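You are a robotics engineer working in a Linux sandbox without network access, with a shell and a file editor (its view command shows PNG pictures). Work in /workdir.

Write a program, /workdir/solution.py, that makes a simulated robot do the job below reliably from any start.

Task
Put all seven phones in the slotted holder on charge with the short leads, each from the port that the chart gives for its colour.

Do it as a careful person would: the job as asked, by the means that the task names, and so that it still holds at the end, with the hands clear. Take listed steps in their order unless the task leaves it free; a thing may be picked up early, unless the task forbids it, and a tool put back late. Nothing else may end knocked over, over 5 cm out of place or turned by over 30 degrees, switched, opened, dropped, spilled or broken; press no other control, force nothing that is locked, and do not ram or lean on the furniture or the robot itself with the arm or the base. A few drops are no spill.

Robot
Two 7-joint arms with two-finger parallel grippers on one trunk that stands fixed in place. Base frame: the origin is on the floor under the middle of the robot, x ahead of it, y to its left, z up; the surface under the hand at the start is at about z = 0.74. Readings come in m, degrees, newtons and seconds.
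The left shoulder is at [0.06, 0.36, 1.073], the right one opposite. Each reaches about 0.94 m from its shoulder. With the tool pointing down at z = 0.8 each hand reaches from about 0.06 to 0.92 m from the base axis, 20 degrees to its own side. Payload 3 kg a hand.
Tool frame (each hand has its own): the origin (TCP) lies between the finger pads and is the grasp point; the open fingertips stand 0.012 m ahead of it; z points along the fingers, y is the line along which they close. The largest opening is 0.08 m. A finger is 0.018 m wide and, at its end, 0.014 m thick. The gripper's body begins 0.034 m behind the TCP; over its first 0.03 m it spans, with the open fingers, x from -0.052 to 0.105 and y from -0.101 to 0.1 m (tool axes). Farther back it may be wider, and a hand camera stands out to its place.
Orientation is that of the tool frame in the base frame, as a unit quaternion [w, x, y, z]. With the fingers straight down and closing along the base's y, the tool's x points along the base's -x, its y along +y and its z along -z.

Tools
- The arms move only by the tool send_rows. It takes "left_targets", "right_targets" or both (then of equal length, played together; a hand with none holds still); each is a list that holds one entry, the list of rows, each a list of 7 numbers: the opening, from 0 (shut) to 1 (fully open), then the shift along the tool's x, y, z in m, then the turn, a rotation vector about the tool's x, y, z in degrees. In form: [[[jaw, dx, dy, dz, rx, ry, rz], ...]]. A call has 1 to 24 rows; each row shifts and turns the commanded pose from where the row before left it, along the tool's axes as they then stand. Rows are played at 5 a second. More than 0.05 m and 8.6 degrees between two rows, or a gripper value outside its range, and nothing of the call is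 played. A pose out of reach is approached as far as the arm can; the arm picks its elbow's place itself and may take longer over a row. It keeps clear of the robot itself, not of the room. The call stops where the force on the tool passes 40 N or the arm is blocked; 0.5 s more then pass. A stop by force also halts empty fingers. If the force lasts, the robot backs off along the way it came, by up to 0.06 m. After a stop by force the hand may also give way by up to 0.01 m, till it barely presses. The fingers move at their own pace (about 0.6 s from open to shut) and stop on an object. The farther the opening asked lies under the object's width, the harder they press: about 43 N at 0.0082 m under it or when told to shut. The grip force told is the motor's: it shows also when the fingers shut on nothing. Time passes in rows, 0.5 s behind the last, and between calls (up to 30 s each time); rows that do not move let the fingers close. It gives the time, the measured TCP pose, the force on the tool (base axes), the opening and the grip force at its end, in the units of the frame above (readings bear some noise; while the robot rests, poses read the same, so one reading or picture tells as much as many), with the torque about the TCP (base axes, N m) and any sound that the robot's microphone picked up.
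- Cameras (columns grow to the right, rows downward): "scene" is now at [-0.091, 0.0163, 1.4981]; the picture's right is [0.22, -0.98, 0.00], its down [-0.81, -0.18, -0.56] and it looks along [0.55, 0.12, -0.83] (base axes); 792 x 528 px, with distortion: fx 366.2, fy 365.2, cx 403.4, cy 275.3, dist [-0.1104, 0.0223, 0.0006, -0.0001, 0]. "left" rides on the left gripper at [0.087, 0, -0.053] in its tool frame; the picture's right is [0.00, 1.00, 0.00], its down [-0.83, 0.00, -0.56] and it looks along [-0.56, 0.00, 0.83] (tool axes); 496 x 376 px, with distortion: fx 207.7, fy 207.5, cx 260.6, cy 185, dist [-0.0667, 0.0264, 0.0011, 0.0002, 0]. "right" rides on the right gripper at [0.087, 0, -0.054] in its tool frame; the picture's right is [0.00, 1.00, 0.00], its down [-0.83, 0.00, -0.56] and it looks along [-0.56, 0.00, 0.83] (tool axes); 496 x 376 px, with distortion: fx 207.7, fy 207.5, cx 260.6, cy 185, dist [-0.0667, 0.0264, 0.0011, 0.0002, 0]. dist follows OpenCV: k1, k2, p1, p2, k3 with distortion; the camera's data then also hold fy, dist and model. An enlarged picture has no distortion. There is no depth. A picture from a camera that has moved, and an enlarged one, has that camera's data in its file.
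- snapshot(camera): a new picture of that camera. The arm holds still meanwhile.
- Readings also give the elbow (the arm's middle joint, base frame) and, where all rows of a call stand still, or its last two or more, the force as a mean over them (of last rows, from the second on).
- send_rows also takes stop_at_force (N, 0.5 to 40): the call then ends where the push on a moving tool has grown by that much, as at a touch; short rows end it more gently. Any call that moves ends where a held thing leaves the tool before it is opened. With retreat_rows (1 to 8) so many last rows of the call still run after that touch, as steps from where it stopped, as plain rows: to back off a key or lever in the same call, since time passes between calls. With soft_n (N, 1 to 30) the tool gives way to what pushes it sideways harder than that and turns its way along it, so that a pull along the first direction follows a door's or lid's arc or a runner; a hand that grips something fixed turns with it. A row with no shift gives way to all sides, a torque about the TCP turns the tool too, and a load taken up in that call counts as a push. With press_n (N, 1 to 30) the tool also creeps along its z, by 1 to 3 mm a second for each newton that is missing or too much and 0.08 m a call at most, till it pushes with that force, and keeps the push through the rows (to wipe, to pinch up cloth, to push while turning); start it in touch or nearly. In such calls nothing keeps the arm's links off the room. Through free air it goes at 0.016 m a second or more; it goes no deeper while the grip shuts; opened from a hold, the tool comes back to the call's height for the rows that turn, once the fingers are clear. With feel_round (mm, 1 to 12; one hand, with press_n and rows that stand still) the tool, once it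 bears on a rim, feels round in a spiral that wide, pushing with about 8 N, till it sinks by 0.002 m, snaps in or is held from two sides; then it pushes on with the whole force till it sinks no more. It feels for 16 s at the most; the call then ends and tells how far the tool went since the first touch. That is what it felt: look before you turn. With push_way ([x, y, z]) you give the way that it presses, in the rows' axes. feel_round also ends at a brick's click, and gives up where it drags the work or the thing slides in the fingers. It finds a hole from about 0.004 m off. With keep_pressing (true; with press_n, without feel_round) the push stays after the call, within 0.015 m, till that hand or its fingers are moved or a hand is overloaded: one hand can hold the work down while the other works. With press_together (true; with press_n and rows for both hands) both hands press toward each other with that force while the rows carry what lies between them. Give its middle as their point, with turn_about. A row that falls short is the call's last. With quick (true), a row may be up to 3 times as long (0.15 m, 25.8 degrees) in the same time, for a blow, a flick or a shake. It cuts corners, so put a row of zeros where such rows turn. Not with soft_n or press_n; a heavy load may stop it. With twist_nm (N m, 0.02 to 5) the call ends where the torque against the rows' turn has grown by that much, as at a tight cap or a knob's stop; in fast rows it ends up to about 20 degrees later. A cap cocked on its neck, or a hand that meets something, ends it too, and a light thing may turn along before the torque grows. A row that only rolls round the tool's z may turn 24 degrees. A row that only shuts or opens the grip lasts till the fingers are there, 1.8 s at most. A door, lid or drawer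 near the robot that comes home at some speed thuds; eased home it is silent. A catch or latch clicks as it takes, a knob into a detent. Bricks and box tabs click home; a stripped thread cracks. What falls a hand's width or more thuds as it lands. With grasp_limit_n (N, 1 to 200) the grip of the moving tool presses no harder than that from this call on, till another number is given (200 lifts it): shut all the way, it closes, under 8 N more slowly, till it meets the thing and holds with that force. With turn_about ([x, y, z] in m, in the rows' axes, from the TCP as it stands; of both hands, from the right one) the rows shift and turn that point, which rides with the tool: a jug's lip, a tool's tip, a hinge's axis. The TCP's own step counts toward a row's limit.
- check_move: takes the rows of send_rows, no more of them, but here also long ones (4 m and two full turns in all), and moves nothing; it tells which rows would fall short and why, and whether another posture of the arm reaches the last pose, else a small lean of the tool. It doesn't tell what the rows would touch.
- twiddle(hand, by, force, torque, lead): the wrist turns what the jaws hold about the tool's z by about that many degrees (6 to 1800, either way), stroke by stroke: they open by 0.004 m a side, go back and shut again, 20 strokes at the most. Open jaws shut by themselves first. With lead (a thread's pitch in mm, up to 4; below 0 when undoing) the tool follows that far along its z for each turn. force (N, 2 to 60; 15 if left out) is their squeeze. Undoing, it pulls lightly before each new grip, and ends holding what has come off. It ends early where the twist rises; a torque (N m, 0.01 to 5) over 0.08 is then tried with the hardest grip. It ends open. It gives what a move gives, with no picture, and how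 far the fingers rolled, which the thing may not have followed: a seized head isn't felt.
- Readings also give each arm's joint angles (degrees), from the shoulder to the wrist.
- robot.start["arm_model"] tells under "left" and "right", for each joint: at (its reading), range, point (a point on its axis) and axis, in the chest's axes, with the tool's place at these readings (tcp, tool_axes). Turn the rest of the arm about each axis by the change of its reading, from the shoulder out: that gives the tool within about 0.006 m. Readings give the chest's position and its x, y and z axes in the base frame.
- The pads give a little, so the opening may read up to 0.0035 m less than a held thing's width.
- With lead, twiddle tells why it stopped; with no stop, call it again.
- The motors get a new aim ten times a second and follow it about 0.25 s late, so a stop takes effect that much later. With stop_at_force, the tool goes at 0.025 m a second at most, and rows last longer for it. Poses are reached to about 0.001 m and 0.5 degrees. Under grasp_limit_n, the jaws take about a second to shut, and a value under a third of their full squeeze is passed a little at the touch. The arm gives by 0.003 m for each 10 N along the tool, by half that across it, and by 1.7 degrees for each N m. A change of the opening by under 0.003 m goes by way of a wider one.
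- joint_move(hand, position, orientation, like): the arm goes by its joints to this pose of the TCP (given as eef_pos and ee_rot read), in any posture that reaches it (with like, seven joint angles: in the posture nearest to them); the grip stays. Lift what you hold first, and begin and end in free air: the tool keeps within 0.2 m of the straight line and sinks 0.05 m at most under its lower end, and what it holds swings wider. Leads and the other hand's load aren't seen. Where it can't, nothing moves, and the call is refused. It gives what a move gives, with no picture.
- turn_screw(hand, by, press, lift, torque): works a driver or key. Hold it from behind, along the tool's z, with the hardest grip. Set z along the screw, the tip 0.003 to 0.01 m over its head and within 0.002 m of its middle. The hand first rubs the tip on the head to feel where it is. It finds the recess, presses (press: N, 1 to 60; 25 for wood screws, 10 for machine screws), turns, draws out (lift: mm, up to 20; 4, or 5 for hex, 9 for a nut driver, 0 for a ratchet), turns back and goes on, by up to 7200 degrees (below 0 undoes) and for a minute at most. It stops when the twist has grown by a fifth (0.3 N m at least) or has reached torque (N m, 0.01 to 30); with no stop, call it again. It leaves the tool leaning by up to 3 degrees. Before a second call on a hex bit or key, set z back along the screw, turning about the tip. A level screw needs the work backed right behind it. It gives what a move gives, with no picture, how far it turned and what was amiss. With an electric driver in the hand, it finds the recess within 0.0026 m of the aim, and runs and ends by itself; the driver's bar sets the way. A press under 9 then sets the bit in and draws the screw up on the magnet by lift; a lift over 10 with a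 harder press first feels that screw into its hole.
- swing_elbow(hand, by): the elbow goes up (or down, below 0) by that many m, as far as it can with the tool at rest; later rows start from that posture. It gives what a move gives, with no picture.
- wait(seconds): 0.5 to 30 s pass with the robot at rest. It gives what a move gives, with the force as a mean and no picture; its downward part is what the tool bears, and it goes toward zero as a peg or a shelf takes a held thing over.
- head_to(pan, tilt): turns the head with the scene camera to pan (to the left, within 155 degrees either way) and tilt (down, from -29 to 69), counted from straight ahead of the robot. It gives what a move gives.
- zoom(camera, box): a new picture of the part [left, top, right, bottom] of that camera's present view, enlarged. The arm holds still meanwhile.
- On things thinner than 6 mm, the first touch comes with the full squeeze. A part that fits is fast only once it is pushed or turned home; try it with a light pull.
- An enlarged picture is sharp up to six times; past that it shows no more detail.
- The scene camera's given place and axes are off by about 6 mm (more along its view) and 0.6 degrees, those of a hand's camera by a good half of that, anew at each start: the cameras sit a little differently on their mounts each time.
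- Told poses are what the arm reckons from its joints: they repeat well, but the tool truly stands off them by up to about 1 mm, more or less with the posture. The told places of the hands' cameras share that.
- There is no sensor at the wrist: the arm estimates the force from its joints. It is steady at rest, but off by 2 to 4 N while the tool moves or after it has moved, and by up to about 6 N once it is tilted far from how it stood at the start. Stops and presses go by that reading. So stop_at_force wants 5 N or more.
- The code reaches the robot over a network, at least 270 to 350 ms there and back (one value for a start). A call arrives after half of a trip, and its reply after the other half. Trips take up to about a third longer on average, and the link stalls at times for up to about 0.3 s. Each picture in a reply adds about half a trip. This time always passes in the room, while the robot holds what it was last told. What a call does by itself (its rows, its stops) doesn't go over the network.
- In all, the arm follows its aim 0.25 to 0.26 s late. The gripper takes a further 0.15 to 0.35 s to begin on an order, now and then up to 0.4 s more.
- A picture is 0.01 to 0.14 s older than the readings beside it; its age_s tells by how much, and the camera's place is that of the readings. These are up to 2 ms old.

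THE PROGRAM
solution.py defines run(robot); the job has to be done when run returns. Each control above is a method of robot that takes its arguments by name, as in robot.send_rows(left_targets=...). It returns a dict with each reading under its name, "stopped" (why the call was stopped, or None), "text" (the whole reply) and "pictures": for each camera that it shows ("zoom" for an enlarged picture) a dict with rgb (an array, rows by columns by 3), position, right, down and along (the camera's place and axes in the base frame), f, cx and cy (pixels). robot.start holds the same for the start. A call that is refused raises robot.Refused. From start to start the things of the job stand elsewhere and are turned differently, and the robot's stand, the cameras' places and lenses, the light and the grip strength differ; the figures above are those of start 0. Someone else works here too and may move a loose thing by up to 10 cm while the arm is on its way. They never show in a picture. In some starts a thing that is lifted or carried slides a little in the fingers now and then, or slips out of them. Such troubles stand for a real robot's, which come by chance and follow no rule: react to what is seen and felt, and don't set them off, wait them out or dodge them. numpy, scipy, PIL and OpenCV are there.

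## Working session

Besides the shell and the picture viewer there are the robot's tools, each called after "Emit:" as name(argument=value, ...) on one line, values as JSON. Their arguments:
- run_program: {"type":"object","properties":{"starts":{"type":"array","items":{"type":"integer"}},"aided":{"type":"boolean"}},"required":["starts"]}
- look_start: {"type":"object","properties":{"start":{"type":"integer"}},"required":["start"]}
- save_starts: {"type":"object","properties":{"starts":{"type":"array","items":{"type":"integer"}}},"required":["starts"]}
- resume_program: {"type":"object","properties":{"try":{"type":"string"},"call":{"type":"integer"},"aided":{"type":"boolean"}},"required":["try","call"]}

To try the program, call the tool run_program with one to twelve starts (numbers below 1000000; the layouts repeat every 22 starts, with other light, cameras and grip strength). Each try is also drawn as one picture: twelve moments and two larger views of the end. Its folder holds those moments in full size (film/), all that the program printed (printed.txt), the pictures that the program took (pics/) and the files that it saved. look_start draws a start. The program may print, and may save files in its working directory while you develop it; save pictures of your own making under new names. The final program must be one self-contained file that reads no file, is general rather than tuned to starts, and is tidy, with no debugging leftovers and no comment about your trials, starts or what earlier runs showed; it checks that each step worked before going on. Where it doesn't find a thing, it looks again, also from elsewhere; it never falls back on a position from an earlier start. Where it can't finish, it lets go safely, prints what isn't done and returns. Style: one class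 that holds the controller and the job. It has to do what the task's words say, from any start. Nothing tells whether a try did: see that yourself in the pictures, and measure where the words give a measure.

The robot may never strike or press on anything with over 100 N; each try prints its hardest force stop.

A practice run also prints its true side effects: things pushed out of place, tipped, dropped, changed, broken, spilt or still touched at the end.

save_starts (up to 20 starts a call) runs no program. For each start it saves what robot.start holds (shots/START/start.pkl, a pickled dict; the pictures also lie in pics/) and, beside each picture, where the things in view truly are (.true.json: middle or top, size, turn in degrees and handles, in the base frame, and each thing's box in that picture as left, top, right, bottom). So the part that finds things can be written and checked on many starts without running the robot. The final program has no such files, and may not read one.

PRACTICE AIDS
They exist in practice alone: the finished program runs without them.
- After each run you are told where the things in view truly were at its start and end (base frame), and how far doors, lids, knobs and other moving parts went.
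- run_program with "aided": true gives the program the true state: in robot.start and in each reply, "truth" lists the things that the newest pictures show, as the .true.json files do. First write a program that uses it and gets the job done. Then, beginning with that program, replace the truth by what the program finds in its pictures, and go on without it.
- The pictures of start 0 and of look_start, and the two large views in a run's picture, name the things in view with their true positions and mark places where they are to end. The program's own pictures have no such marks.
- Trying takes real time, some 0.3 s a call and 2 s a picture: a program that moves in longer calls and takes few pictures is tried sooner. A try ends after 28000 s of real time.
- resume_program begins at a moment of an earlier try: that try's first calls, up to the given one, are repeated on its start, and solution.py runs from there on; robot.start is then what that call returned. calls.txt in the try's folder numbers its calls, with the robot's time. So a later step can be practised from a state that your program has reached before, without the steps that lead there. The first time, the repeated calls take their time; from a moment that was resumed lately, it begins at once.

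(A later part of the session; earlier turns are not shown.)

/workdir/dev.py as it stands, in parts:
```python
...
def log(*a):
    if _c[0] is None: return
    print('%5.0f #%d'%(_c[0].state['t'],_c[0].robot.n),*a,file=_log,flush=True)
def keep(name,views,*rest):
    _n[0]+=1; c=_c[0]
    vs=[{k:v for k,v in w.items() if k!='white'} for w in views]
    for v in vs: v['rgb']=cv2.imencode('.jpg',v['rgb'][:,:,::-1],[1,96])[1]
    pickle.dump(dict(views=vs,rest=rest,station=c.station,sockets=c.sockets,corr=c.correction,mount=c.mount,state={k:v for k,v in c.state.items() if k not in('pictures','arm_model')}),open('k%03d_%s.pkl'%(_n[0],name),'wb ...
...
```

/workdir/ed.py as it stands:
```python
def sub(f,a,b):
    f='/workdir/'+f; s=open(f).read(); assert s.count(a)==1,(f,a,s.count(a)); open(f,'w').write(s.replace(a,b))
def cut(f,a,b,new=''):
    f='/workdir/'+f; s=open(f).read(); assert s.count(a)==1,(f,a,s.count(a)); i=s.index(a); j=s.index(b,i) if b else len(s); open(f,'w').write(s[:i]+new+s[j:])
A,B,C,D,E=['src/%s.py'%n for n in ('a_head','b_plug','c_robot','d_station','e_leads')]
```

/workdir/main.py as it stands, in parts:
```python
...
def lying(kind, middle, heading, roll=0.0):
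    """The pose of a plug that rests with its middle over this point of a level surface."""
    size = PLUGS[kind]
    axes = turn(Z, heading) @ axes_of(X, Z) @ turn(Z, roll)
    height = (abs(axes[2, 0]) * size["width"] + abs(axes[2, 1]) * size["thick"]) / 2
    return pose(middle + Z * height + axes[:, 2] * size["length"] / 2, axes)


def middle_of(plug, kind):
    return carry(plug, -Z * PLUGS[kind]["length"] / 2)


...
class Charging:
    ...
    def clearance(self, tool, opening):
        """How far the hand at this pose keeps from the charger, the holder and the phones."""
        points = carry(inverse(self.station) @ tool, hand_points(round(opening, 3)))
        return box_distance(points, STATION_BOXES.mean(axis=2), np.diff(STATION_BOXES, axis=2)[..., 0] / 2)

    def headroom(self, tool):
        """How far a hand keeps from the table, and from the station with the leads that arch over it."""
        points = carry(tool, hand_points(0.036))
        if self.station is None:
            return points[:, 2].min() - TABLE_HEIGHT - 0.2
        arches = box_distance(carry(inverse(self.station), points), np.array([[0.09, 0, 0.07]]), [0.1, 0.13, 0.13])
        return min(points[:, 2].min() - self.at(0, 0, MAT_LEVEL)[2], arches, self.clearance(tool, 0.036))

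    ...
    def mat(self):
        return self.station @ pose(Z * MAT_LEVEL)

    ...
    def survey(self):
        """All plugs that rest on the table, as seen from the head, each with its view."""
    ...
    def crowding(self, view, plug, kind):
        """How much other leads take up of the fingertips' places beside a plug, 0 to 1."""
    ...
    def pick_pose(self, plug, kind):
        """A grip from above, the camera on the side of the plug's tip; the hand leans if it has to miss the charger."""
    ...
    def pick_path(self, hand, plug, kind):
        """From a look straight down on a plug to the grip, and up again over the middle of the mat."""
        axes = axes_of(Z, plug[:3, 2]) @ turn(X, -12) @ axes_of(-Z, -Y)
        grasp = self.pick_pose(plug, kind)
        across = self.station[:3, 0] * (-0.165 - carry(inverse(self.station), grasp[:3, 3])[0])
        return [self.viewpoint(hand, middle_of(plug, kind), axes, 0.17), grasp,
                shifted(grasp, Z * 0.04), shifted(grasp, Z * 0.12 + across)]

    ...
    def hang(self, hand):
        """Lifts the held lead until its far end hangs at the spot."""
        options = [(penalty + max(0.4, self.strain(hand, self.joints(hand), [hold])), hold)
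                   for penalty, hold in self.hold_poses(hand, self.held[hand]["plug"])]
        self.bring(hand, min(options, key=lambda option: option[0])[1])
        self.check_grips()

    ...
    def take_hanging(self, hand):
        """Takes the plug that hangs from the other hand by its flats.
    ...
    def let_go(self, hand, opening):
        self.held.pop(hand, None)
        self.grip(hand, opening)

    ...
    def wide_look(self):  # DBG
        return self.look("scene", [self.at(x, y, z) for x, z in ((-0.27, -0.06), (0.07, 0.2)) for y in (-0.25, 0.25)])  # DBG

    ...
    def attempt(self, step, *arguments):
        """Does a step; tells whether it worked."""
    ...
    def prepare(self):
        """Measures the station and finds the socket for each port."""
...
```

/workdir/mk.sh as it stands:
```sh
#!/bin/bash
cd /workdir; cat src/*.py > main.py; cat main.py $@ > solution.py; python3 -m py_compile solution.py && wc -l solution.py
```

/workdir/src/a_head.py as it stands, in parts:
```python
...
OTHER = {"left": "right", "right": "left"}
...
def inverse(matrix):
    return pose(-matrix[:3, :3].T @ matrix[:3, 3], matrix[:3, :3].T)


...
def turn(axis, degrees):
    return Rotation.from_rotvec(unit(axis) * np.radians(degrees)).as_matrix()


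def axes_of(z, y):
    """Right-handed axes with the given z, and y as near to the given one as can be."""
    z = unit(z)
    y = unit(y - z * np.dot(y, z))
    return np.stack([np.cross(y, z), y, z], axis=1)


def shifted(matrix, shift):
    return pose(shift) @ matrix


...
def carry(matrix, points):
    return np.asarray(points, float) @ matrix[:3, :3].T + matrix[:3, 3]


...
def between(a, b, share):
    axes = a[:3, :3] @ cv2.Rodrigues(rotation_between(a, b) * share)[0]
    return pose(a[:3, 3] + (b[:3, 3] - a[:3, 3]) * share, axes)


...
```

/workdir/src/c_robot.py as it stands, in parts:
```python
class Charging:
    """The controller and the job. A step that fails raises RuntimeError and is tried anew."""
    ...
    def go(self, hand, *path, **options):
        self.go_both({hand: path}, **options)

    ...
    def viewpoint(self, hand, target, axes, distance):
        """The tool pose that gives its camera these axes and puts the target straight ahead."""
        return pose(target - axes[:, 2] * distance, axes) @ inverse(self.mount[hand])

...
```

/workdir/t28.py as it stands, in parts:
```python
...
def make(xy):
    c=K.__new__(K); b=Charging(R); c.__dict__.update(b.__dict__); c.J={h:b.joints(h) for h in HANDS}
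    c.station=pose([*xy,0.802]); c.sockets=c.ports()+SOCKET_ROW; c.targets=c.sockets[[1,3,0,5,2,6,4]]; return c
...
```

```bash
cd /workdir; cat > t40.py <<'E'
exec(open('t28.py').read().split('for xy in')[0])
c=make((0.567,-0.0845))
for h,k,sd in (('right','slim',-1),('left','wide',1)):
  for x in (-.035,-.044,-.06,-.08,-.1):
    for y in (.15,.18,.21):
      plug=c.mat()@lying(k,np.array([x,y*sd,0]),90*sd)
      p=c.pick_path(h,plug,k)
      mid=min(c.clearance(between(p[0],shifted(p[1],Z*.035),s),.05) for s in np.linspace(0,1,8))
      up=min(c.clearance(between(p[2],p[3],s),.015) for s in np.linspace(0,1,8))
      print(h,x,y,'view %.0f mid %.0f grasp %.0f up %.0f lean %.0f'%(c.clearance(p[0],.05)*1e3,mid*1e3,c.clearance(p[1],.026)*1e3,up*1e3,np.degrees(np.arccos(-p[1][2,2]))))
E
python3 t40.py
```

```text
right -0.035 0.15 view -32 mid -32 grasp -5 up 0 lean 14
right -0.035 0.18 view -13 mid -13 grasp 9 up 30 lean 14
right -0.035 0.21 view 10 mid 10 grasp 17 up 41 lean 0
right -0.044 0.15 view -26 mid -26 grasp -5 up 0 lean 14
right -0.044 0.18 view -13 mid -13 grasp 9 up 30 lean 14
right -0.044 0.21 view 10 mid 10 grasp 17 up 41 lean 0
right -0.06 0.15 view -10 mid -10 grasp -5 up 6 lean 14
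right -0.06 0.18 view -10 mid -10 grasp 11 up 31 lean 14
right -0.06 0.21 view 10 mid 10 grasp 17 up 41 lean 0
right -0.08 0.15 view 10 mid 3 grasp -5 up 15 lean 14
right -0.08 0.18 view 10 mid 10 grasp 9 up 29 lean 0
right -0.08 0.21 view 15 mid 15 grasp 27 up 46 lean 0
right -0.1 0.15 view 30 mid 16 grasp -5 up 31 lean 14
right -0.1 0.18 view 30 mid 24 grasp 13 up 29 lean 0
right -0.1 0.21 view 32 mid 32 grasp 43 up 50 lean 0
left -0.035 0.15 view -30 mid -30 grasp -5 up 0 lean 14
left -0.035 0.18 view -12 mid -12 grasp 9 up 30 lean 14
left -0.035 0.21 view 12 mid 12 grasp 17 up 41 lean 0
left -0.044 0.15 view -25 mid -26 grasp -5 up 0 lean 14
left -0.044 0.18 view -12 mid -12 grasp 9 up 30 lean 14
left -0.044 0.21 view 12 mid 12 grasp 17 up 41 lean 0
left -0.06 0.15 view -9 mid -10 grasp -5 up 6 lean 14
left -0.06 0.18 view -9 mid -9 grasp 11 up 31 lean 14
left -0.06 0.21 view 12 mid 12 grasp 17 up 41 lean 0
left -0.08 0.15 view 11 mid 3 grasp -5 up 15 lean 14
left -0.08 0.18 view 11 mid 10 grasp 9 up 29 lean 0
left -0.08 0.21 view 16 mid 16 grasp 27 up 46 lean 0
left -0.1 0.15 view 31 mid 16 grasp -5 up 31 lean 14
left -0.1 0.18 view 31 mid 24 grasp 13 up 29 lean 0
left -0.1 0.21 view 33 mid 33 grasp 43 up 50 lean 0
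```

```bash
cd /workdir; cat > p5.py <<'E'
from ed import *
sub(E,'''        """From a look straight down on a plug to the grip, and up again over the middle of the mat."""
        axes = axes_of(Z, plug[:3, 2]) @ turn(X, -12) @ axes_of(-Z, -Y)
        grasp = self.pick_pose(plug, kind)
''','''        """From a look down on a plug, as steep as there is room for, to the grip and up over the middle of the mat."""
        looks = [self.viewpoint(hand, middle_of(plug, kind),
                                axes_of(Z, plug[:3, 2]) @ turn(X, -slant) @ axes_of(-Z, -Y), distance)
                 for slant, distance in ((12, 0.17), (22, 0.17), (32, 0.18), (40, 0.19))]
        grasp = self.pick_pose(plug, kind)
''')
sub(E,'''        return [self.viewpoint(hand, middle_of(plug, kind), axes, 0.17), grasp,
''','''        return [max(looks, key=lambda look: min(self.headroom(look), 0.015)), grasp,
''')
E
python3 p5.py; ./mk.sh; sed -i "s/print(h,x,y,'view %.0f/print(h,x,y,'tilt %.0f head %.0f'%(np.degrees(np.arccos(-p[0][2,2])),c.headroom(p[0])*1e3),'view %.0f/" t40.py; sed -i 's/(.15,.18,.21)/(.165,.18,.21)/' t40.py; python3 t40.py | head -15
```

```text
1620 solution.py
right -0.035 0.165 tilt 6 head 18 view 48 mid 15 grasp -1 up 15 lean 14
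right -0.035 0.18 tilt 6 head 33 view 58 mid 30 grasp 9 up 30 lean 14
right -0.035 0.21 tilt 2 head 34 view 59 mid 37 grasp 17 up 41 lean 0
right -0.044 0.165 tilt 6 head 20 view 48 mid 15 grasp 0 up 15 lean 14
right -0.044 0.18 tilt 6 head 34 view 63 mid 30 grasp 9 up 30 lean 14
right -0.044 0.21 tilt 2 head 35 view 65 mid 37 grasp 17 up 41 lean 0
right -0.06 0.165 tilt 6 head 28 view 48 mid 15 grasp 6 up 16 lean 14
right -0.06 0.18 tilt 6 head 41 view 63 mid 30 grasp 11 up 31 lean 14
right -0.06 0.21 tilt 2 head 36 view 69 mid 37 grasp 17 up 41 lean 0
right -0.08 0.165 tilt 2 head 15 view 26 mid 17 grasp 6 up 24 lean 14
right -0.08 0.18 tilt 2 head 23 view 40 mid 24 grasp 9 up 29 lean 0
right -0.08 0.21 tilt 12 head 21 view 39 mid 39 grasp 27 up 46 lean 0
right -0.1 0.165 tilt 2 head 15 view 38 mid 26 grasp 10 up 34 lean 14
right -0.1 0.18 tilt 2 head 30 view 49 mid 24 grasp 13 up 29 lean 0
right -0.1 0.21 tilt 12 head 21 view 48 mid 48 grasp 43 up 50 lean 0
```

```bash
cd /workdir; cat > test_pick.py <<'E'

def _run(self):
    self.prepare()
    for n in range(4):
        found=[f for f in self.survey() if f[0]>0.7]
        loc=lambda f:carry(inverse(self.station),f[2][:3,3])
        f=max([f for f in found if f[1]==('slim' if n%2==0 else 'wide') and self.clearance(self.pick_pose(f[2],f[1]),.026)>.003],key=lambda f:loc(f)[0])
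        _,kind,plug,view=f; hand='left' if loc(f)[1]>0 else 'right'
        log('crowd',self.crowding(view,plug,kind))
        if self.attempt(self.pick,hand,kind,plug,self.pick_path(hand,plug,kind)) and n==3:
            self.hang(hand); self.take_hanging(OTHER[hand]); break
        if self.held:
            self.go(hand,shifted(self.aim[hand],[-.06+.02*n,0,-.09]))
        self.let_go(hand,.03); self.go(hand,shifted(self.aim[hand],[0,0,.1]))
    keep('end',[self.wide_look()])
Charging.run=_run
E
./mk.sh dev.py test_pick.py
```

```text
1688 solution.py
```

Emit:
run_program(starts=[2,3], aided=true)

```text
start 2: the program ran to its end; ended at 195 s after 107 calls; force stops 0; side effects: ch lead3 a is still touched; ch lead3 c is still touched; picture: runs/021_start2/film.png
truly, at the start (base frame, m): short lead middle [0.353, -0.129, 0.742]; wide plug middle [0.349, 0.057, 0.744], turned 89.0 degrees; slim plug middle [0.357, -0.312, 0.743], turned 92.0 degrees; short lead middle [0.367, -0.068, 0.742]; wide plug middle [0.359, 0.117, 0.744], turned 91.0 degrees; slim plug middle [0.375, -0.252, 0.743], turned 94.0 degrees; short lead middle [0.408, -0.108, 0.742]; wide plug middle [0.408, 0.078, 0.744], turned 88.0 degrees; slim plug middle [0.408, -0.292, 0.743], turned 93.0 degrees; short lead middle [0.433, -0.064, 0.742]; wide plug middle [0.433, 0.122, 0.744], turned 88.0 degrees; slim plug middle [0.433, -0.248, 0.743], turned 93.0 degrees; short lead middle [0.461, -0.123, 0.742]; wide plug middle [0.459, 0.063, 0.744], turned 89.0 degrees; slim plug middle [0.464, -0.306, 0.743], turned 92.0 degrees; short lead middle [0.48, -0.057, 0.742]
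truly, at the end (base frame, m): short lead middle [0.353, -0.129, 0.742]; wide plug middle [0.349, 0.057, 0.744], turned 90.0 degrees; slim plug middle [0.357, -0.312, 0.743], turned 94.0 degrees; short lead middle [0.367, -0.068, 0.742]; wide plug middle [0.359, 0.117, 0.744], turned 86.0 degrees; slim plug middle [0.375, -0.252, 0.743], turned 98.0 degrees; short lead middle [0.408, -0.108, 0.742]; wide plug middle [0.408, 0.078, 0.744], turned 92.0 degrees; slim plug middle [0.408, -0.292, 0.743], turned 93.0 degrees; short lead middle [0.429, -0.001, 1.001]; wide plug middle [0.486, 0.005, 1.152], turned -121.0 degrees; slim plug middle [0.422, -0.006, 0.818], turned -179.0 degrees; short lead middle [0.42, -0.139, 0.743]; wide plug middle [0.462, 0.042, 0.744], turned 95.0 degrees; slim plug middle [0.379, -0.318, 0.743], turned -159.0 degrees; short lead middle [0.391, -0.03, 0.745]
real time 429

start 3: the program ran to its end; ended at 178 s after 103 calls; force stops 0; side effects: ch lead3 a is still touched; ch lead3 c is still touched; picture: runs/021_start3/film.png
truly, at the start (base frame, m): short lead middle [0.39, -0.052, 0.742]; wide plug middle [0.386, 0.134, 0.744], turned 90.0 degrees; slim plug middle [0.394, -0.236, 0.743], turned 92.0 degrees; short lead middle [0.421, -0.015, 0.742]; wide plug middle [0.421, 0.171, 0.744], turned 88.0 degrees; slim plug middle [0.421, -0.198, 0.743], turned 94.0 degrees; short lead middle [0.442, -0.083, 0.742]; wide plug middle [0.451, 0.103, 0.744], turned 93.0 degrees; slim plug middle [0.432, -0.266, 0.743], turned 87.0 degrees; short lead middle [0.466, -0.013, 0.742]; wide plug middle [0.46, 0.173, 0.744], turned 88.0 degrees; slim plug middle [0.472, -0.196, 0.743], turned 92.0 degrees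; short lead middle [0.51, -0.073, 0.742]; wide plug middle [0.506, 0.113, 0.744], turned 90.0 degrees; slim plug middle [0.515, -0.257, 0.743], turned 92.0 degrees; short lead middle [0.563, -0.002, 0.742]
truly, at the end (base frame, m): short lead middle [0.39, -0.052, 0.742]; wide plug middle [0.386, 0.134, 0.744], turned 90.0 degrees; slim plug middle [0.394, -0.236, 0.743], turned -51.0 degrees; short lead middle [0.421, -0.015, 0.742]; wide plug middle [0.421, 0.171, 0.744], turned 87.0 degrees; slim plug middle [0.421, -0.198, 0.743], turned 33.0 degrees; short lead middle [0.442, -0.083, 0.742]; wide plug middle [0.451, 0.103, 0.744], turned 98.0 degrees; slim plug middle [0.432, -0.266, 0.743], turned -165.0 degrees; short lead middle [0.482, 0.015, 0.999]; wide plug middle [0.539, 0.019, 1.152], turned 179.0 degrees; slim plug middle [0.476, 0.012, 0.816], turned -177.0 degrees; short lead middle [0.475, -0.103, 0.743]; wide plug middle [0.509, 0.079, 0.744], turned 86.0 degrees; slim plug middle [0.425, -0.28, 0.75], turned 80.0 degrees; short lead middle [0.437, 0.004, 0.744]
real time 401
```

```bash
cd /workdir; cat runs/021_start2/log.txt runs/021_start3/log.txt | cut -c1-200
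```

```text
   51 #30 [566.9 -84.4 802.2] yaw 0.02
   51 #33 crowd 0.0
   51 #33 pick right slim [-44 -194 2.9] head -86 pitch -1 roll 1
   68 #38   fit 0.95 top 0.97 [-45 -195 4.2] head -88 pitch 2 roll -0 crowd 0.00
   73 #41   gripped 0.0105 [-0.1 -0.2 -0. ] lean 14
   83 #49 crowd 0.07826086956521738
   83 #49 pick left wide [-97 223 4.5] head 94 pitch 1 roll 1
   97 #54   fit 0.99 top 0.99 [-96 224 4.1] head 92 pitch 2 roll -0 crowd 0.00
  102 #57   gripped 0.015 [-0.2 -0.2 -0. ] lean 0
  111 #65 crowd 0.0
  111 #65 pick right slim [-104 -231 3.0] head -88 pitch -1 roll 1
  128 #71   fit 0.92 top 0.93 [-105 -233 4.0] head -89 pitch 2 roll -1 crowd 0.00
  133 #74   gripped 0.0105 [-0.2  0.1 -0.1] lean 0
  146 #82 crowd 0.0
  146 #82 pick left wide [-136 217 4.1] head 89 pitch -2 roll -0
  161 #87   fit 0.98 top 0.98 [-135 217 3.5] head 90 pitch 2 roll -1 crowd 0.00
  166 #90   gripped 0.0146 [-0.  -0.3  0.6] lean 0
  180 #99   hang right slim 0.78 [72. 82. 90.] [-7.1 -9.2  1.8] tilt [ 1. -2.] twist -10
  180 #99     truth [ 2.3 -1.4  0.5] yaw -174.0 tilt 2
  186 #103   hang right slim 0.77 [72. 82. 89.] [-7.2 -9.3  2.1] tilt [ 1. -2.] twist -9
  186 #103     truth [ 2.3 -1.3  0.2] yaw -174.0 tilt 2
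  194 #106   taken 0.0058 kink -2
   50 #29 [617.9 -35.1 801.9] yaw -0.06
   50 #32 crowd 0.0
   50 #32 pick right slim [-59 -226 3.3] head -87 pitch -1 roll 1
   66 #37   fit 0.92 top 0.90 [-58 -227 3.5] head -89 pitch 0 roll 4 crowd 0.00
   71 #40   gripped 0.0108 [-0.4  0.2  0.4] lean 0
   80 #48 crowd 0.0
   80 #48 pick left wide [-77 226 8.2] head 96 pitch 1 roll -43
   93 #53   fit 0.97 top 0.94 [-73 227 4.5] head 95 pitch 3 roll 0 crowd 0.00
   98 #56   gripped 0.0151 [-0.2  0.2 -0.1] lean 0
  107 #64 crowd 0.0
  107 #64 pick right slim [-104 -232 3.3] head -87 pitch -1 roll 1
  120 #69   fit 0.95 top 0.96 [-102 -233 3.5] head -89 pitch 1 roll 3 crowd 0.00
  124 #72   gripped 0.0109 [ 0.3 -0.2 -0.4] lean 0
  133 #80 crowd 0.28695652173913044
  133 #80 pick left wide [-160 217 4.6] head 94 pitch 1 roll 2
  147 #85   fit 0.99 top 0.98 [-158 217 3.9] head 93 pitch 2 roll -0 crowd 0.00
  152 #88   gripped 0.0151 [0.6 0.2 0.3] lean 0
  164 #95   hang right slim 0.83 [79. 83. 89.] [ -3.8 -12.3   0.3] tilt [ 1. -2.] twist -12
  164 #95     truth [-0.1  0.7  0.4] yaw -175.0 tilt 3
  170 #99   hang right slim 0.84 [80. 84. 90.] [ -3.8 -12.3   0.4] tilt [ 1. -2.] twist -12
  170 #99     truth [-0.2  0.7  0.3] yaw -175.0 tilt 3
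  178 #102   taken 0.0056 kink -2
```

```bash
cd /workdir; ./mk.sh dev.py; cp solution.py keep_022.py; nproc; df -h . | tail -1
```

```text
1672 solution.py
2
/dev/vda        252G  6.5G   75G   8% /
```

Emit:
run_program(starts=[8,9,11,14,15,16,17,18,19,24,27,34])

```text
start 8: the program ran to its end; ended at 1394 s after 809 calls; force stops 0; side effects: none; picture: runs/022_start8/film.png
truly, at the start (base frame, m): short lead middle [0.358, 0.022, 0.742]; wide plug middle [0.359, 0.208, 0.744], turned 88.0 degrees; slim plug middle [0.358, -0.161, 0.743], turned 91.0 degrees; short lead middle [0.383, 0.086, 0.742]; wide plug middle [0.383, 0.272, 0.744], turned 88.0 degrees; slim plug middle [0.383, -0.098, 0.743], turned 93.0 degrees; short lead middle [0.397, 0.021, 0.742]; wide plug middle [0.406, 0.207, 0.744], turned 85.0 degrees; slim plug middle [0.388, -0.163, 0.743], turned 88.0 degrees; short lead middle [0.433, 0.086, 0.742]; wide plug middle [0.433, 0.272, 0.744], turned 88.0 degrees; slim plug middle [0.433, -0.098, 0.743], turned 93.0 degrees; short lead middle [0.46, 0.021, 0.742]; wide plug middle [0.455, 0.207, 0.744], turned 90.0 degrees; slim plug middle [0.465, -0.163, 0.743], turned 93.0 degrees; short lead middle [0.471, 0.079, 0.742]
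truly, at the end (base frame, m): short lead middle [0.605, 0.135, 0.866]; wide plug middle [0.568, 0.141, 0.812], turned -90.0 degrees; slim plug middle [0.634, 0.065, 0.89], turned 92.0 degrees; short lead middle [0.652, 0.18, 0.865]; wide plug middle [0.568, 0.179, 0.812], turned -90.0 degrees; slim plug middle [0.634, 0.141, 0.89], turned 90.0 degrees; short lead middle [0.611, 0.187, 0.886]; wide plug middle [0.568, 0.103, 0.812], turned -90.0 degrees; slim plug middle [0.634, 0.179, 0.89], turned 91.0 degrees; short lead middle [0.61, 0.053, 0.858]; wide plug middle [0.568, 0.065, 0.812], turned -90.0 degrees; slim plug middle [0.634, -0.011, 0.89], turned 91.0 degrees; short lead middle [0.603, 0.016, 0.883]; wide plug middle [0.568, -0.011, 0.812], turned -90.0 degrees; slim plug middle [0.634, -0.049, 0.89], turned 91.0 degrees; short lead middle [0.65, 0.056, 0.91]
Trouble: the slim plug is not in the fingers (0.007 m).
Trouble: the hanging slim plug could not be taken.
real time 3609

start 9: the program ran to its end; ended at 1309 s after 703 calls; force stops 0; side effects: none; picture: runs/022_start9/film.png
truly, at the start (base frame, m): short lead middle [0.439, -0.02, 0.742]; wide plug middle [0.438, 0.166, 0.744], turned 88.0 degrees; slim plug middle [0.44, -0.204, 0.743], turned 91.0 degrees; short lead middle [0.483, -0.014, 0.742]; wide plug middle [0.483, 0.172, 0.744], turned 88.0 degrees; slim plug middle [0.483, -0.198, 0.743], turned 93.0 degrees; short lead middle [0.508, -0.058, 0.742]; wide plug middle [0.508, 0.128, 0.744], turned 88.0 degrees; slim plug middle [0.508, -0.242, 0.743], turned 93.0 degrees; short lead middle [0.54, -0.007, 0.742]; wide plug middle [0.544, 0.179, 0.744], turned 87.0 degrees; slim plug middle [0.536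, -0.19, 0.743], turned 90.0 degrees; short lead middle [0.558, -0.058, 0.742]; wide plug middle [0.558, 0.128, 0.744], turned 88.0 degrees; slim plug middle [0.558, -0.242, 0.743], turned 93.0 degrees; short lead middle [0.583, -0.014, 0.742]
truly, at the end (base frame, m): short lead middle [0.757, 0.08, 0.877]; wide plug middle [0.668, 0.079, 0.812], turned -90.0 degrees; slim plug middle [0.735, 0.041, 0.891], turned 90.0 degrees; short lead middle [0.724, 0.035, 0.871]; wide plug middle [0.668, 0.041, 0.812], turned -90.0 degrees; slim plug middle [0.735, -0.034, 0.89], turned 93.0 degrees; short lead middle [0.718, 0.089, 0.884]; wide plug middle [0.667, 0.003, 0.812], turned -90.0 degrees; slim plug middle [0.734, 0.08, 0.89], turned 90.0 degrees; short lead middle [0.724, -0.041, 0.874]; wide plug middle [0.668, -0.035, 0.812], turned -90.0 degrees; slim plug middle [0.734, -0.111, 0.89], turned 91.0 degrees; short lead middle [0.69, 0.0, 0.876]; wide plug middle [0.668, -0.073, 0.815], turned -90.0 degrees; slim plug middle [0.734, 0.003, 0.891], turned 91.0 degrees; short lead middle [0.727, -0.087, 0.886]
Trouble: a move ended early: stopped in row 16 (left hand): the held thing left the tool; the commanded pose is now the measured one.
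real time 3455

start 11: the program ran to its end; ended at 1197 s after 680 calls; force stops 0; side effects: none; picture: runs/022_start11/film.png
truly, at the start (base frame, m): short lead middle [0.343, -0.018, 0.742]; wide plug middle [0.341, 0.168, 0.744], turned 89.0 degrees; slim plug middle [0.345, -0.202, 0.743], turned 92.0 degrees; short lead middle [0.383, -0.014, 0.742]; wide plug middle [0.383, 0.172, 0.744], turned 88.0 degrees; slim plug middle [0.383, -0.198, 0.743], turned 50.0 degrees; short lead middle [0.398, -0.086, 0.742]; wide plug middle [0.41, 0.1, 0.744], turned 85.0 degrees; slim plug middle [0.386, -0.269, 0.743], turned 65.0 degrees; short lead middle [0.424, -0.027, 0.742]; wide plug middle [0.429, 0.159, 0.744], turned 87.0 degrees; slim plug middle [0.42, -0.21, 0.743], turned 92.0 degrees; short lead middle [0.454, -0.076, 0.742]; wide plug middle [0.459, 0.11, 0.744], turned 85.0 degrees; slim plug middle [0.447, -0.26, 0.743], turned 98.0 degrees; short lead middle [0.476, -0.006, 0.742]
truly, at the end (base frame, m): short lead middle [0.655, 0.078, 0.871]; wide plug middle [0.568, 0.079, 0.812], turned -91.0 degrees; slim plug middle [0.635, 0.041, 0.89], turned 88.0 degrees; short lead middle [0.623, 0.034, 0.875]; wide plug middle [0.568, 0.041, 0.812], turned -91.0 degrees; slim plug middle [0.634, -0.035, 0.89], turned 92.0 degrees; short lead middle [0.608, 0.088, 0.888]; wide plug middle [0.568, 0.003, 0.812], turned -91.0 degrees; slim plug middle [0.633, 0.079, 0.89], turned 90.0 degrees; short lead middle [0.624, -0.041, 0.877]; wide plug middle [0.568, -0.035, 0.812], turned -90.0 degrees; slim plug middle [0.634, -0.111, 0.89], turned 92.0 degrees; short lead middle [0.598, -0.007, 0.867]; wide plug middle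 [0.568, -0.073, 0.812], turned -90.0 degrees; slim plug middle [0.634, 0.004, 0.89], turned 91.0 degrees; short lead middle [0.617, -0.091, 0.869]
Trouble: a move ended early: stopped in row 8 (right hand): the held thing left the tool; the commanded pose is now the measured one.
real time 3227

start 14: the program ran to its end; ended at 1197 s after 655 calls; force stops 0; side effects: none; picture: runs/022_start14/film.png
truly, at the start (base frame, m): short lead middle [0.344, 0.036, 0.742]; wide plug middle [0.335, 0.221, 0.744], turned 91.0 degrees; slim plug middle [0.353, -0.148, 0.743], turned 94.0 degrees; short lead middle [0.377, 0.057, 0.742]; wide plug middle [0.373, 0.242, 0.744], turned 90.0 degrees; slim plug middle [0.382, -0.127, 0.743], turned 93.0 degrees; short lead middle [0.408, 0.042, 0.742]; wide plug middle [0.408, 0.228, 0.744], turned 88.0 degrees; slim plug middle [0.408, -0.142, 0.743], turned 93.0 degrees; short lead middle [0.433, 0.086, 0.742]; wide plug middle [0.433, 0.272, 0.744], turned 88.0 degrees; slim plug middle [0.433, -0.098, 0.743], turned 93.0 degrees; short lead middle [0.462, 0.025, 0.742]; wide plug middle [0.455, 0.211, 0.744], turned 90.0 degrees; slim plug middle [0.469, -0.159, 0.743], turned 93.0 degrees; short lead middle [0.483, 0.086, 0.742]
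truly, at the end (base frame, m): short lead middle [0.651, 0.184, 0.879]; wide plug middle [0.568, 0.179, 0.812], turned -90.0 degrees; slim plug middle [0.634, 0.141, 0.89], turned 90.0 degrees; short lead middle [0.623, 0.059, 0.873]; wide plug middle [0.568, 0.065, 0.812], turned -90.0 degrees; slim plug middle [0.634, -0.011, 0.89], turned 91.0 degrees; short lead middle [0.61, 0.097, 0.893]; wide plug middle [0.568, 0.027, 0.815], turned -90.0 degrees; slim plug middle [0.634, 0.103, 0.89], turned 91.0 degrees; short lead middle [0.618, 0.134, 0.864]; wide plug middle [0.568, 0.141, 0.812], turned -90.0 degrees; slim plug middle [0.634, 0.066, 0.891], turned 93.0 degrees; short lead middle [0.587, 0.161, 0.881]; wide plug middle [0.568, 0.103, 0.812], turned -90.0 degrees; slim plug middle [0.635, 0.179, 0.89], turned 91.0 degrees; short lead middle [0.619, 0.008, 0.893]
real time 3134

start 15: the program ran to its end; ended at 1199 s after 659 calls; force stops 0; side effects: none; picture: runs/022_start15/film.png
truly, at the start (base frame, m): short lead middle [0.341, 0.074, 0.742]; wide plug middle [0.339, 0.26, 0.744], turned 89.0 degrees; slim plug middle [0.344, -0.11, 0.743], turned 92.0 degrees; short lead middle [0.372, 0.126, 0.742]; wide plug middle [0.373, 0.312, 0.744], turned 88.0 degrees; slim plug middle [0.371, -0.057, 0.743], turned 91.0 degrees; short lead middle [0.405, 0.102, 0.742]; wide plug middle [0.404, 0.288, 0.744], turned 88.0 degrees; slim plug middle [0.406, -0.082, 0.743], turned 91.0 degrees; short lead middle [0.433, 0.136, 0.742]; wide plug middle [0.433, 0.322, 0.744], turned 88.0 degrees; slim plug middle [0.433, -0.048, 0.743], turned 93.0 degrees; short lead middle [0.459, 0.087, 0.742]; wide plug middle [0.453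, 0.273, 0.744], turned 90.0 degrees; slim plug middle [0.464, -0.097, 0.743], turned 93.0 degrees; short lead middle [0.483, 0.136, 0.742]
truly, at the end (base frame, m): short lead middle [0.65, 0.235, 0.877]; wide plug middle [0.568, 0.229, 0.812], turned -90.0 degrees; slim plug middle [0.635, 0.191, 0.89], turned 89.0 degrees; short lead middle [0.617, 0.185, 0.862]; wide plug middle [0.568, 0.191, 0.812], turned -90.0 degrees; slim plug middle [0.636, 0.115, 0.891], turned 93.0 degrees; short lead middle [0.602, 0.206, 0.868]; wide plug middle [0.568, 0.153, 0.812], turned -90.0 degrees; slim plug middle [0.634, 0.229, 0.891], turned 91.0 degrees; short lead middle [0.611, 0.108, 0.866]; wide plug middle [0.568, 0.115, 0.812], turned -90.0 degrees; slim plug middle [0.635, 0.04, 0.89], turned 93.0 degrees; short lead middle [0.606, 0.157, 0.88]; wide plug middle [0.568, 0.077, 0.812], turned -90.0 degrees; slim plug middle [0.634, 0.153, 0.89], turned 91.0 degrees; short lead middle [0.616, 0.06, 0.867]
Trouble: a move was refused: it found no way there; nothing moved.
real time 3204

start 16: the program ran to its end; ended at 1276 s after 701 calls; force stops 0; side effects: none; picture: runs/022_start16/film.png
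truly, at the start (base frame, m): short lead middle [0.347, 0.069, 0.742]; wide plug middle [0.341, 0.255, 0.744], turned 90.0 degrees; slim plug middle [0.353, -0.115, 0.743], turned 93.0 degrees; short lead middle [0.383, 0.086, 0.742]; wide plug middle [0.383, 0.272, 0.744], turned 88.0 degrees; slim plug middle [0.383, -0.098, 0.743], turned 93.0 degrees; short lead middle [0.407, 0.011, 0.742]; wide plug middle [0.4, 0.197, 0.744], turned 90.0 degrees; slim plug middle [0.414, -0.173, 0.743], turned 93.0 degrees; short lead middle [0.433, 0.086, 0.742]; wide plug middle [0.433, 0.272, 0.744], turned 88.0 degrees; slim plug middle [0.433, -0.098, 0.743], turned 93.0 degrees; short lead middle [0.458, 0.042, 0.742]; wide plug middle [0.458, 0.228, 0.744], turned 88.0 degrees; slim plug middle [0.458, -0.142, 0.743], turned 93.0 degrees; short lead middle [0.483, 0.086, 0.742]
truly, at the end (base frame, m): short lead middle [0.65, 0.185, 0.878]; wide plug middle [0.568, 0.179, 0.812], turned -90.0 degrees; slim plug middle [0.634, 0.141, 0.891], turned 91.0 degrees; short lead middle [0.618, 0.135, 0.863]; wide plug middle [0.568, 0.141, 0.812], turned -90.0 degrees; slim plug middle [0.635, 0.065, 0.89], turned 91.0 degrees; short lead middle [0.602, 0.157, 0.875]; wide plug middle [0.567, 0.103, 0.815], turned -90.0 degrees; slim plug middle [0.635, 0.179, 0.89], turned 91.0 degrees; short lead middle [0.635, 0.066, 0.913]; wide plug middle [0.568, 0.065, 0.812], turned -90.0 degrees; slim plug middle [0.635, -0.011, 0.89], turned 91.0 degrees; short lead middle [0.6, 0.11, 0.894]; wide plug middle [0.568, 0.027, 0.812], turned -90.0 degrees; slim plug middle [0.634, 0.103, 0.89], turned 91.0 degrees; short lead middle [0.617, 0.011, 0.868]
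Trouble: the hanging slim plug could not be taken.
Trouble: a move was refused: it found no way there; nothing moved.
real time 3197

start 17: the program ran to its end; ended at 1230 s after 697 calls; force stops 0; side effects: none; picture: runs/022_start17/film.png
truly, at the start (base frame, m): short lead middle [0.348, 0.019, 0.742]; wide plug middle [0.332, 0.204, 0.744], turned 93.0 degrees; slim plug middle [0.351, -0.165, 0.743], turned 92.0 degrees; short lead middle [0.364, 0.078, 0.742]; wide plug middle [0.352, 0.263, 0.744], turned 92.0 degrees; slim plug middle [0.37, -0.106, 0.743], turned -106.0 degrees; short lead middle [0.399, 0.028, 0.742]; wide plug middle [0.395, 0.214, 0.744], turned 89.0 degrees; slim plug middle [0.402, -0.156, 0.743], turned 92.0 degrees; short lead middle [0.426, 0.098, 0.742]; wide plug middle [0.421, 0.283, 0.744], turned 90.0 degrees; slim plug middle [0.432, -0.086, 0.743], turned 95.0 degrees; short lead middle [0.445, 0.024, 0.742]; wide plug middle [0.445, 0.21, 0.744], turned 88.0 degrees; slim plug middle [0.439, -0.16, 0.743], turned 89.0 degrees; short lead middle [0.468, 0.081, 0.742]
truly, at the end (base frame, m): short lead middle [0.65, 0.184, 0.874]; wide plug middle [0.568, 0.179, 0.812], turned -89.0 degrees; slim plug middle [0.635, 0.142, 0.89], turned 90.0 degrees; short lead middle [0.604, 0.121, 0.861]; wide plug middle [0.568, 0.141, 0.812], turned -90.0 degrees; slim plug middle [0.634, 0.065, 0.89], turned 91.0 degrees; short lead middle [0.602, 0.158, 0.875]; wide plug middle [0.568, 0.103, 0.812], turned -90.0 degrees; slim plug middle [0.635, 0.179, 0.89], turned 91.0 degrees; short lead middle [0.614, 0.109, 0.899]; wide plug middle [0.568, 0.027, 0.812], turned -89.0 degrees; slim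 plug middle [0.634, 0.103, 0.891], turned 91.0 degrees; short lead middle [0.624, 0.061, 0.86]; wide plug middle [0.568, 0.065, 0.812], turned -89.0 degrees; slim plug middle [0.634, -0.009, 0.89], turned 92.0 degrees; short lead middle [0.633, -0.004, 0.867]
Trouble: a move was refused: it found no way there; nothing moved.
Trouble: the slim plug cannot be taken where it lies.
real time 3286

start 18: the program ran to its end; ended at 1116 s after 645 calls; force stops 0; side effects: none; picture: runs/022_start18/film.png
truly, at the start (base frame, m): short lead middle [0.459, 0.01, 0.742]; wide plug middle [0.45, 0.196, 0.744], turned 91.0 degrees; slim plug middle [0.468, -0.173, 0.743], turned 94.0 degrees; short lead middle [0.484, 0.098, 0.742]; wide plug middle [0.492, 0.284, 0.744], turned 86.0 degrees; slim plug middle [0.476, -0.085, 0.743], turned 89.0 degrees; short lead middle [0.508, 0.042, 0.742]; wide plug middle [0.508, 0.228, 0.744], turned 88.0 degrees; slim plug middle [0.508, -0.142, 0.743], turned 93.0 degrees; short lead middle [0.533, 0.086, 0.742]; wide plug middle [0.533, 0.272, 0.744], turned 88.0 degrees; slim plug middle [0.533, -0.098, 0.743], turned 93.0 degrees; short lead middle [0.547, 0.016, 0.742]; wide plug middle [0.549, 0.202, 0.744], turned 88.0 degrees; slim plug middle [0.545, -0.168, 0.743], turned 90.0 degrees; short lead middle [0.609, 0.092, 0.742]
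truly, at the end (base frame, m): short lead middle [0.754, 0.184, 0.873]; wide plug middle [0.668, 0.179, 0.812], turned -90.0 degrees; slim plug middle [0.735, 0.141, 0.89], turned 91.0 degrees; short lead middle [0.727, 0.138, 0.867]; wide plug middle [0.668, 0.141, 0.812], turned -90.0 degrees; slim plug middle [0.734, 0.066, 0.891], turned 90.0 degrees; short lead middle [0.705, 0.171, 0.886]; wide plug middle [0.668, 0.103, 0.812], turned -90.0 degrees; slim plug middle [0.734, 0.179, 0.891], turned 91.0 degrees; short lead middle [0.722, 0.059, 0.873]; wide plug middle [0.668, 0.065, 0.812], turned -89.0 degrees; slim plug middle [0.734, -0.011, 0.892], turned 92.0 degrees; short lead middle [0.707, 0.109, 0.892]; wide plug middle [0.668, 0.027, 0.812], turned -90.0 degrees; slim plug middle [0.735, 0.103, 0.89], turned 91.0 degrees; short lead middle [0.731, 0.012, 0.91]
Trouble: the slim plug is not where it was seen.
Trouble: the slim plug is not where it was seen.
Trouble: the slim plug is not where it was seen.
Trouble: the slim plug is not where it was seen.
Trouble: the slim plug is not where it was seen.
Trouble: the slim plug is not where it was seen.
Trouble: the slim plug is not where it was seen.
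Trouble: the slim plug is not where it was seen.
Not done: port 7 is not linked with its phone.
real time 2929

start 19: the program ran to its end; ended at 1250 s after 679 calls; force stops 0; side effects: none; picture: runs/022_start19/film.png
truly, at the start (base frame, m): short lead middle [0.464, 0.032, 0.742]; wide plug middle [0.461, 0.218, 0.744], turned 89.0 degrees; slim plug middle [0.468, -0.151, 0.743], turned 92.0 degrees; short lead middle [0.483, 0.086, 0.742]; wide plug middle [0.483, 0.272, 0.744], turned 88.0 degrees; slim plug middle [0.483, -0.098, 0.743], turned 93.0 degrees; short lead middle [0.509, 0.027, 0.742]; wide plug middle [0.498, 0.213, 0.744], turned 92.0 degrees; slim plug middle [0.52, -0.157, 0.743], turned 94.0 degrees; short lead middle [0.533, 0.086, 0.742]; wide plug middle [0.533, 0.272, 0.744], turned 88.0 degrees; slim plug middle [0.533, -0.098, 0.743], turned 93.0 degrees; short lead middle [0.552, 0.02, 0.742]; wide plug middle [0.555, 0.206, 0.744], turned 87.0 degrees; slim plug middle [0.549, -0.163, 0.743], turned 90.0 degrees; short lead middle [0.625, 0.095, 0.743]
truly, at the end (base frame, m): short lead middle [0.751, 0.184, 0.881]; wide plug middle [0.668, 0.179, 0.812], turned -90.0 degrees; slim plug middle [0.735, 0.141, 0.89], turned 91.0 degrees; short lead middle [0.719, 0.135, 0.862]; wide plug middle [0.668, 0.141, 0.812], turned -90.0 degrees; slim plug middle [0.735, 0.066, 0.891], turned 91.0 degrees; short lead middle [0.717, 0.187, 0.882]; wide plug middle [0.668, 0.103, 0.812], turned -89.0 degrees; slim plug middle [0.734, 0.179, 0.892], turned 92.0 degrees; short lead middle [0.708, 0.057, 0.871]; wide plug middle [0.668, 0.065, 0.812], turned -90.0 degrees; slim plug middle [0.734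, -0.011, 0.89], turned 92.0 degrees; short lead middle [0.687, 0.1, 0.883]; wide plug middle [0.668, 0.027, 0.812], turned -90.0 degrees; slim plug middle [0.735, 0.104, 0.89], turned 91.0 degrees; short lead middle [0.579, 0.08, 0.742]
Trouble: the slim plug is not where it was seen.
Trouble: the slim plug is not where it was seen.
Trouble: the slim plug is not where it was seen.
Trouble: the slim plug is not where it was seen.
Trouble: the slim plug is not where it was seen.
Trouble: the slim plug cannot be taken where it lies.
Trouble: the slim plug cannot be taken where it lies.
Trouble: the slim plug is not where it was seen.
Not done: port 7 is not linked with its phone.
real time 3173

start 24: the program ran to its end; ended at 1179 s after 682 calls; force stops 0; side effects: none; picture: runs/022_start24/film.png
truly, at the start (base frame, m): short lead middle [0.353, -0.129, 0.742]; wide plug middle [0.349, 0.057, 0.744], turned 89.0 degrees; slim plug middle [0.357, -0.312, 0.743], turned 92.0 degrees; short lead middle [0.367, -0.068, 0.742]; wide plug middle [0.359, 0.117, 0.744], turned 91.0 degrees; slim plug middle [0.375, -0.252, 0.743], turned 94.0 degrees; short lead middle [0.408, -0.108, 0.742]; wide plug middle [0.408, 0.078, 0.744], turned 88.0 degrees; slim plug middle [0.408, -0.292, 0.743], turned 93.0 degrees; short lead middle [0.433, -0.064, 0.742]; wide plug middle [0.433, 0.122, 0.744], turned 88.0 degrees; slim plug middle [0.433, -0.248, 0.743], turned 93.0 degrees; short lead middle [0.461, -0.123, 0.742]; wide plug middle [0.459, 0.063, 0.744], turned 89.0 degrees; slim plug middle [0.464, -0.306, 0.743], turned 92.0 degrees; short lead middle [0.48, -0.057, 0.742]
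truly, at the end (base frame, m): short lead middle [0.622, -0.015, 0.875]; wide plug middle [0.568, -0.009, 0.812], turned -90.0 degrees; slim plug middle [0.634, -0.085, 0.89], turned 93.0 degrees; short lead middle [0.654, 0.036, 0.878]; wide plug middle [0.568, 0.029, 0.812], turned -89.0 degrees; slim plug middle [0.634, -0.009, 0.891], turned 91.0 degrees; short lead middle [0.603, 0.014, 0.883]; wide plug middle [0.568, -0.047, 0.812], turned -90.0 degrees; slim plug middle [0.634, 0.029, 0.89], turned 90.0 degrees; short lead middle [0.62, -0.092, 0.873]; wide plug middle [0.568, -0.085, 0.812], turned -90.0 degrees; slim plug middle [0.634, -0.161, 0.89], turned 91.0 degrees; short lead middle [0.607, -0.041, 0.89]; wide plug middle [0.568, -0.123, 0.812], turned -88.0 degrees; slim plug middle [0.634, -0.047, 0.89], turned 91.0 degrees; short lead middle [0.627, -0.137, 0.887]
real time 3126

start 27: the program ran to its end; ended at 1046 s after 621 calls; force stops 0; side effects: none; picture: runs/022_start27/film.png
truly, at the start (base frame, m): short lead middle [0.438, -0.116, 0.742]; wide plug middle [0.436, 0.07, 0.744], turned 89.0 degrees; slim plug middle [0.44, -0.3, 0.743], turned 92.0 degrees; short lead middle [0.483, -0.014, 0.742]; wide plug middle [0.483, 0.172, 0.744], turned 88.0 degrees; slim plug middle [0.483, -0.198, 0.743], turned 93.0 degrees; short lead middle [0.508, -0.058, 0.742]; wide plug middle [0.508, 0.128, 0.744], turned 88.0 degrees; slim plug middle [0.508, -0.242, 0.743], turned 93.0 degrees; short lead middle [0.531, -0.002, 0.742]; wide plug middle [0.529, 0.184, 0.744], turned 89.0 degrees; slim plug middle [0.533, -0.186, 0.743], turned 92.0 degrees; short lead middle [0.562, -0.061, 0.742]; wide plug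 middle [0.556, 0.125, 0.744], turned 81.0 degrees; slim plug middle [0.568, -0.245, 0.743], turned 92.0 degrees; short lead middle [0.57, -0.005, 0.742]
truly, at the end (base frame, m): short lead middle [0.748, 0.097, 0.881]; wide plug middle [0.668, 0.079, 0.812], turned -90.0 degrees; slim plug middle [0.734, 0.041, 0.89], turned 90.0 degrees; short lead middle [0.706, 0.035, 0.862]; wide plug middle [0.668, 0.041, 0.814], turned -90.0 degrees; slim plug middle [0.734, -0.033, 0.89], turned 92.0 degrees; short lead middle [0.702, 0.078, 0.878]; wide plug middle [0.668, 0.003, 0.814], turned -89.0 degrees; slim plug middle [0.734, 0.079, 0.892], turned 91.0 degrees; short lead middle [0.717, -0.091, 0.873]; wide plug middle [0.668, -0.111, 0.814], turned -90.0 degrees; slim plug middle [0.734, -0.149, 0.89], turned 91.0 degrees; short lead middle [0.705, -0.05, 0.862]; wide plug middle [0.668, -0.035, 0.812], turned -90.0 degrees; slim plug middle [0.735, -0.11, 0.891], turned 92.0 degrees; short lead middle [0.716, -0.065, 0.899]
real time 2848

start 34: the program ran to its end; ended at 1090 s after 612 calls; force stops 0; side effects: none; picture: runs/022_start34/film.png
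truly, at the start (base frame, m): short lead middle [0.507, -0.003, 0.742]; wide plug middle [0.507, 0.183, 0.744], turned 88.0 degrees; slim plug middle [0.507, -0.187, 0.743], turned 91.0 degrees; short lead middle [0.533, 0.036, 0.742]; wide plug middle [0.533, 0.222, 0.744], turned 88.0 degrees; slim plug middle [0.533, -0.148, 0.743], turned 93.0 degrees; short lead middle [0.55, -0.016, 0.742]; wide plug middle [0.552, 0.17, 0.744], turned 88.0 degrees; slim plug middle [0.549, -0.2, 0.743], turned 91.0 degrees; short lead middle [0.583, 0.036, 0.742]; wide plug middle [0.583, 0.222, 0.744], turned 88.0 degrees; slim plug middle [0.583, -0.148, 0.743], turned 93.0 degrees; short lead middle [0.6, -0.02, 0.742]; wide plug middle [0.609, 0.165, 0.744], turned 85.0 degrees; slim plug middle [0.591, -0.204, 0.743], turned 88.0 degrees; short lead middle [0.672, 0.05, 0.742]
truly, at the end (base frame, m): short lead middle [0.8, 0.137, 0.879]; wide plug middle [0.718, 0.129, 0.812], turned -90.0 degrees; slim plug middle [0.785, 0.091, 0.89], turned 91.0 degrees; short lead middle [0.773, 0.085, 0.876]; wide plug middle [0.718, 0.091, 0.813], turned -90.0 degrees; slim plug middle [0.783, 0.015, 0.891], turned 92.0 degrees; short lead middle [0.749, 0.111, 0.876]; wide plug middle [0.717, 0.053, 0.813], turned -90.0 degrees; slim plug middle [0.784, 0.129, 0.89], turned 91.0 degrees; short lead middle [0.774, 0.01, 0.875]; wide plug middle [0.718, 0.015, 0.812], turned -90.0 degrees; slim plug middle [0.783, -0.06, 0.891], turned 91.0 degrees; short lead middle [0.755, 0.058, 0.885]; wide plug middle [0.718, -0.023, 0.812], turned -90.0 degrees; slim plug middle [0.784, 0.053, 0.891], turned 90.0 degrees; short lead middle [0.759, -0.033, 0.892]
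real time 2933
```

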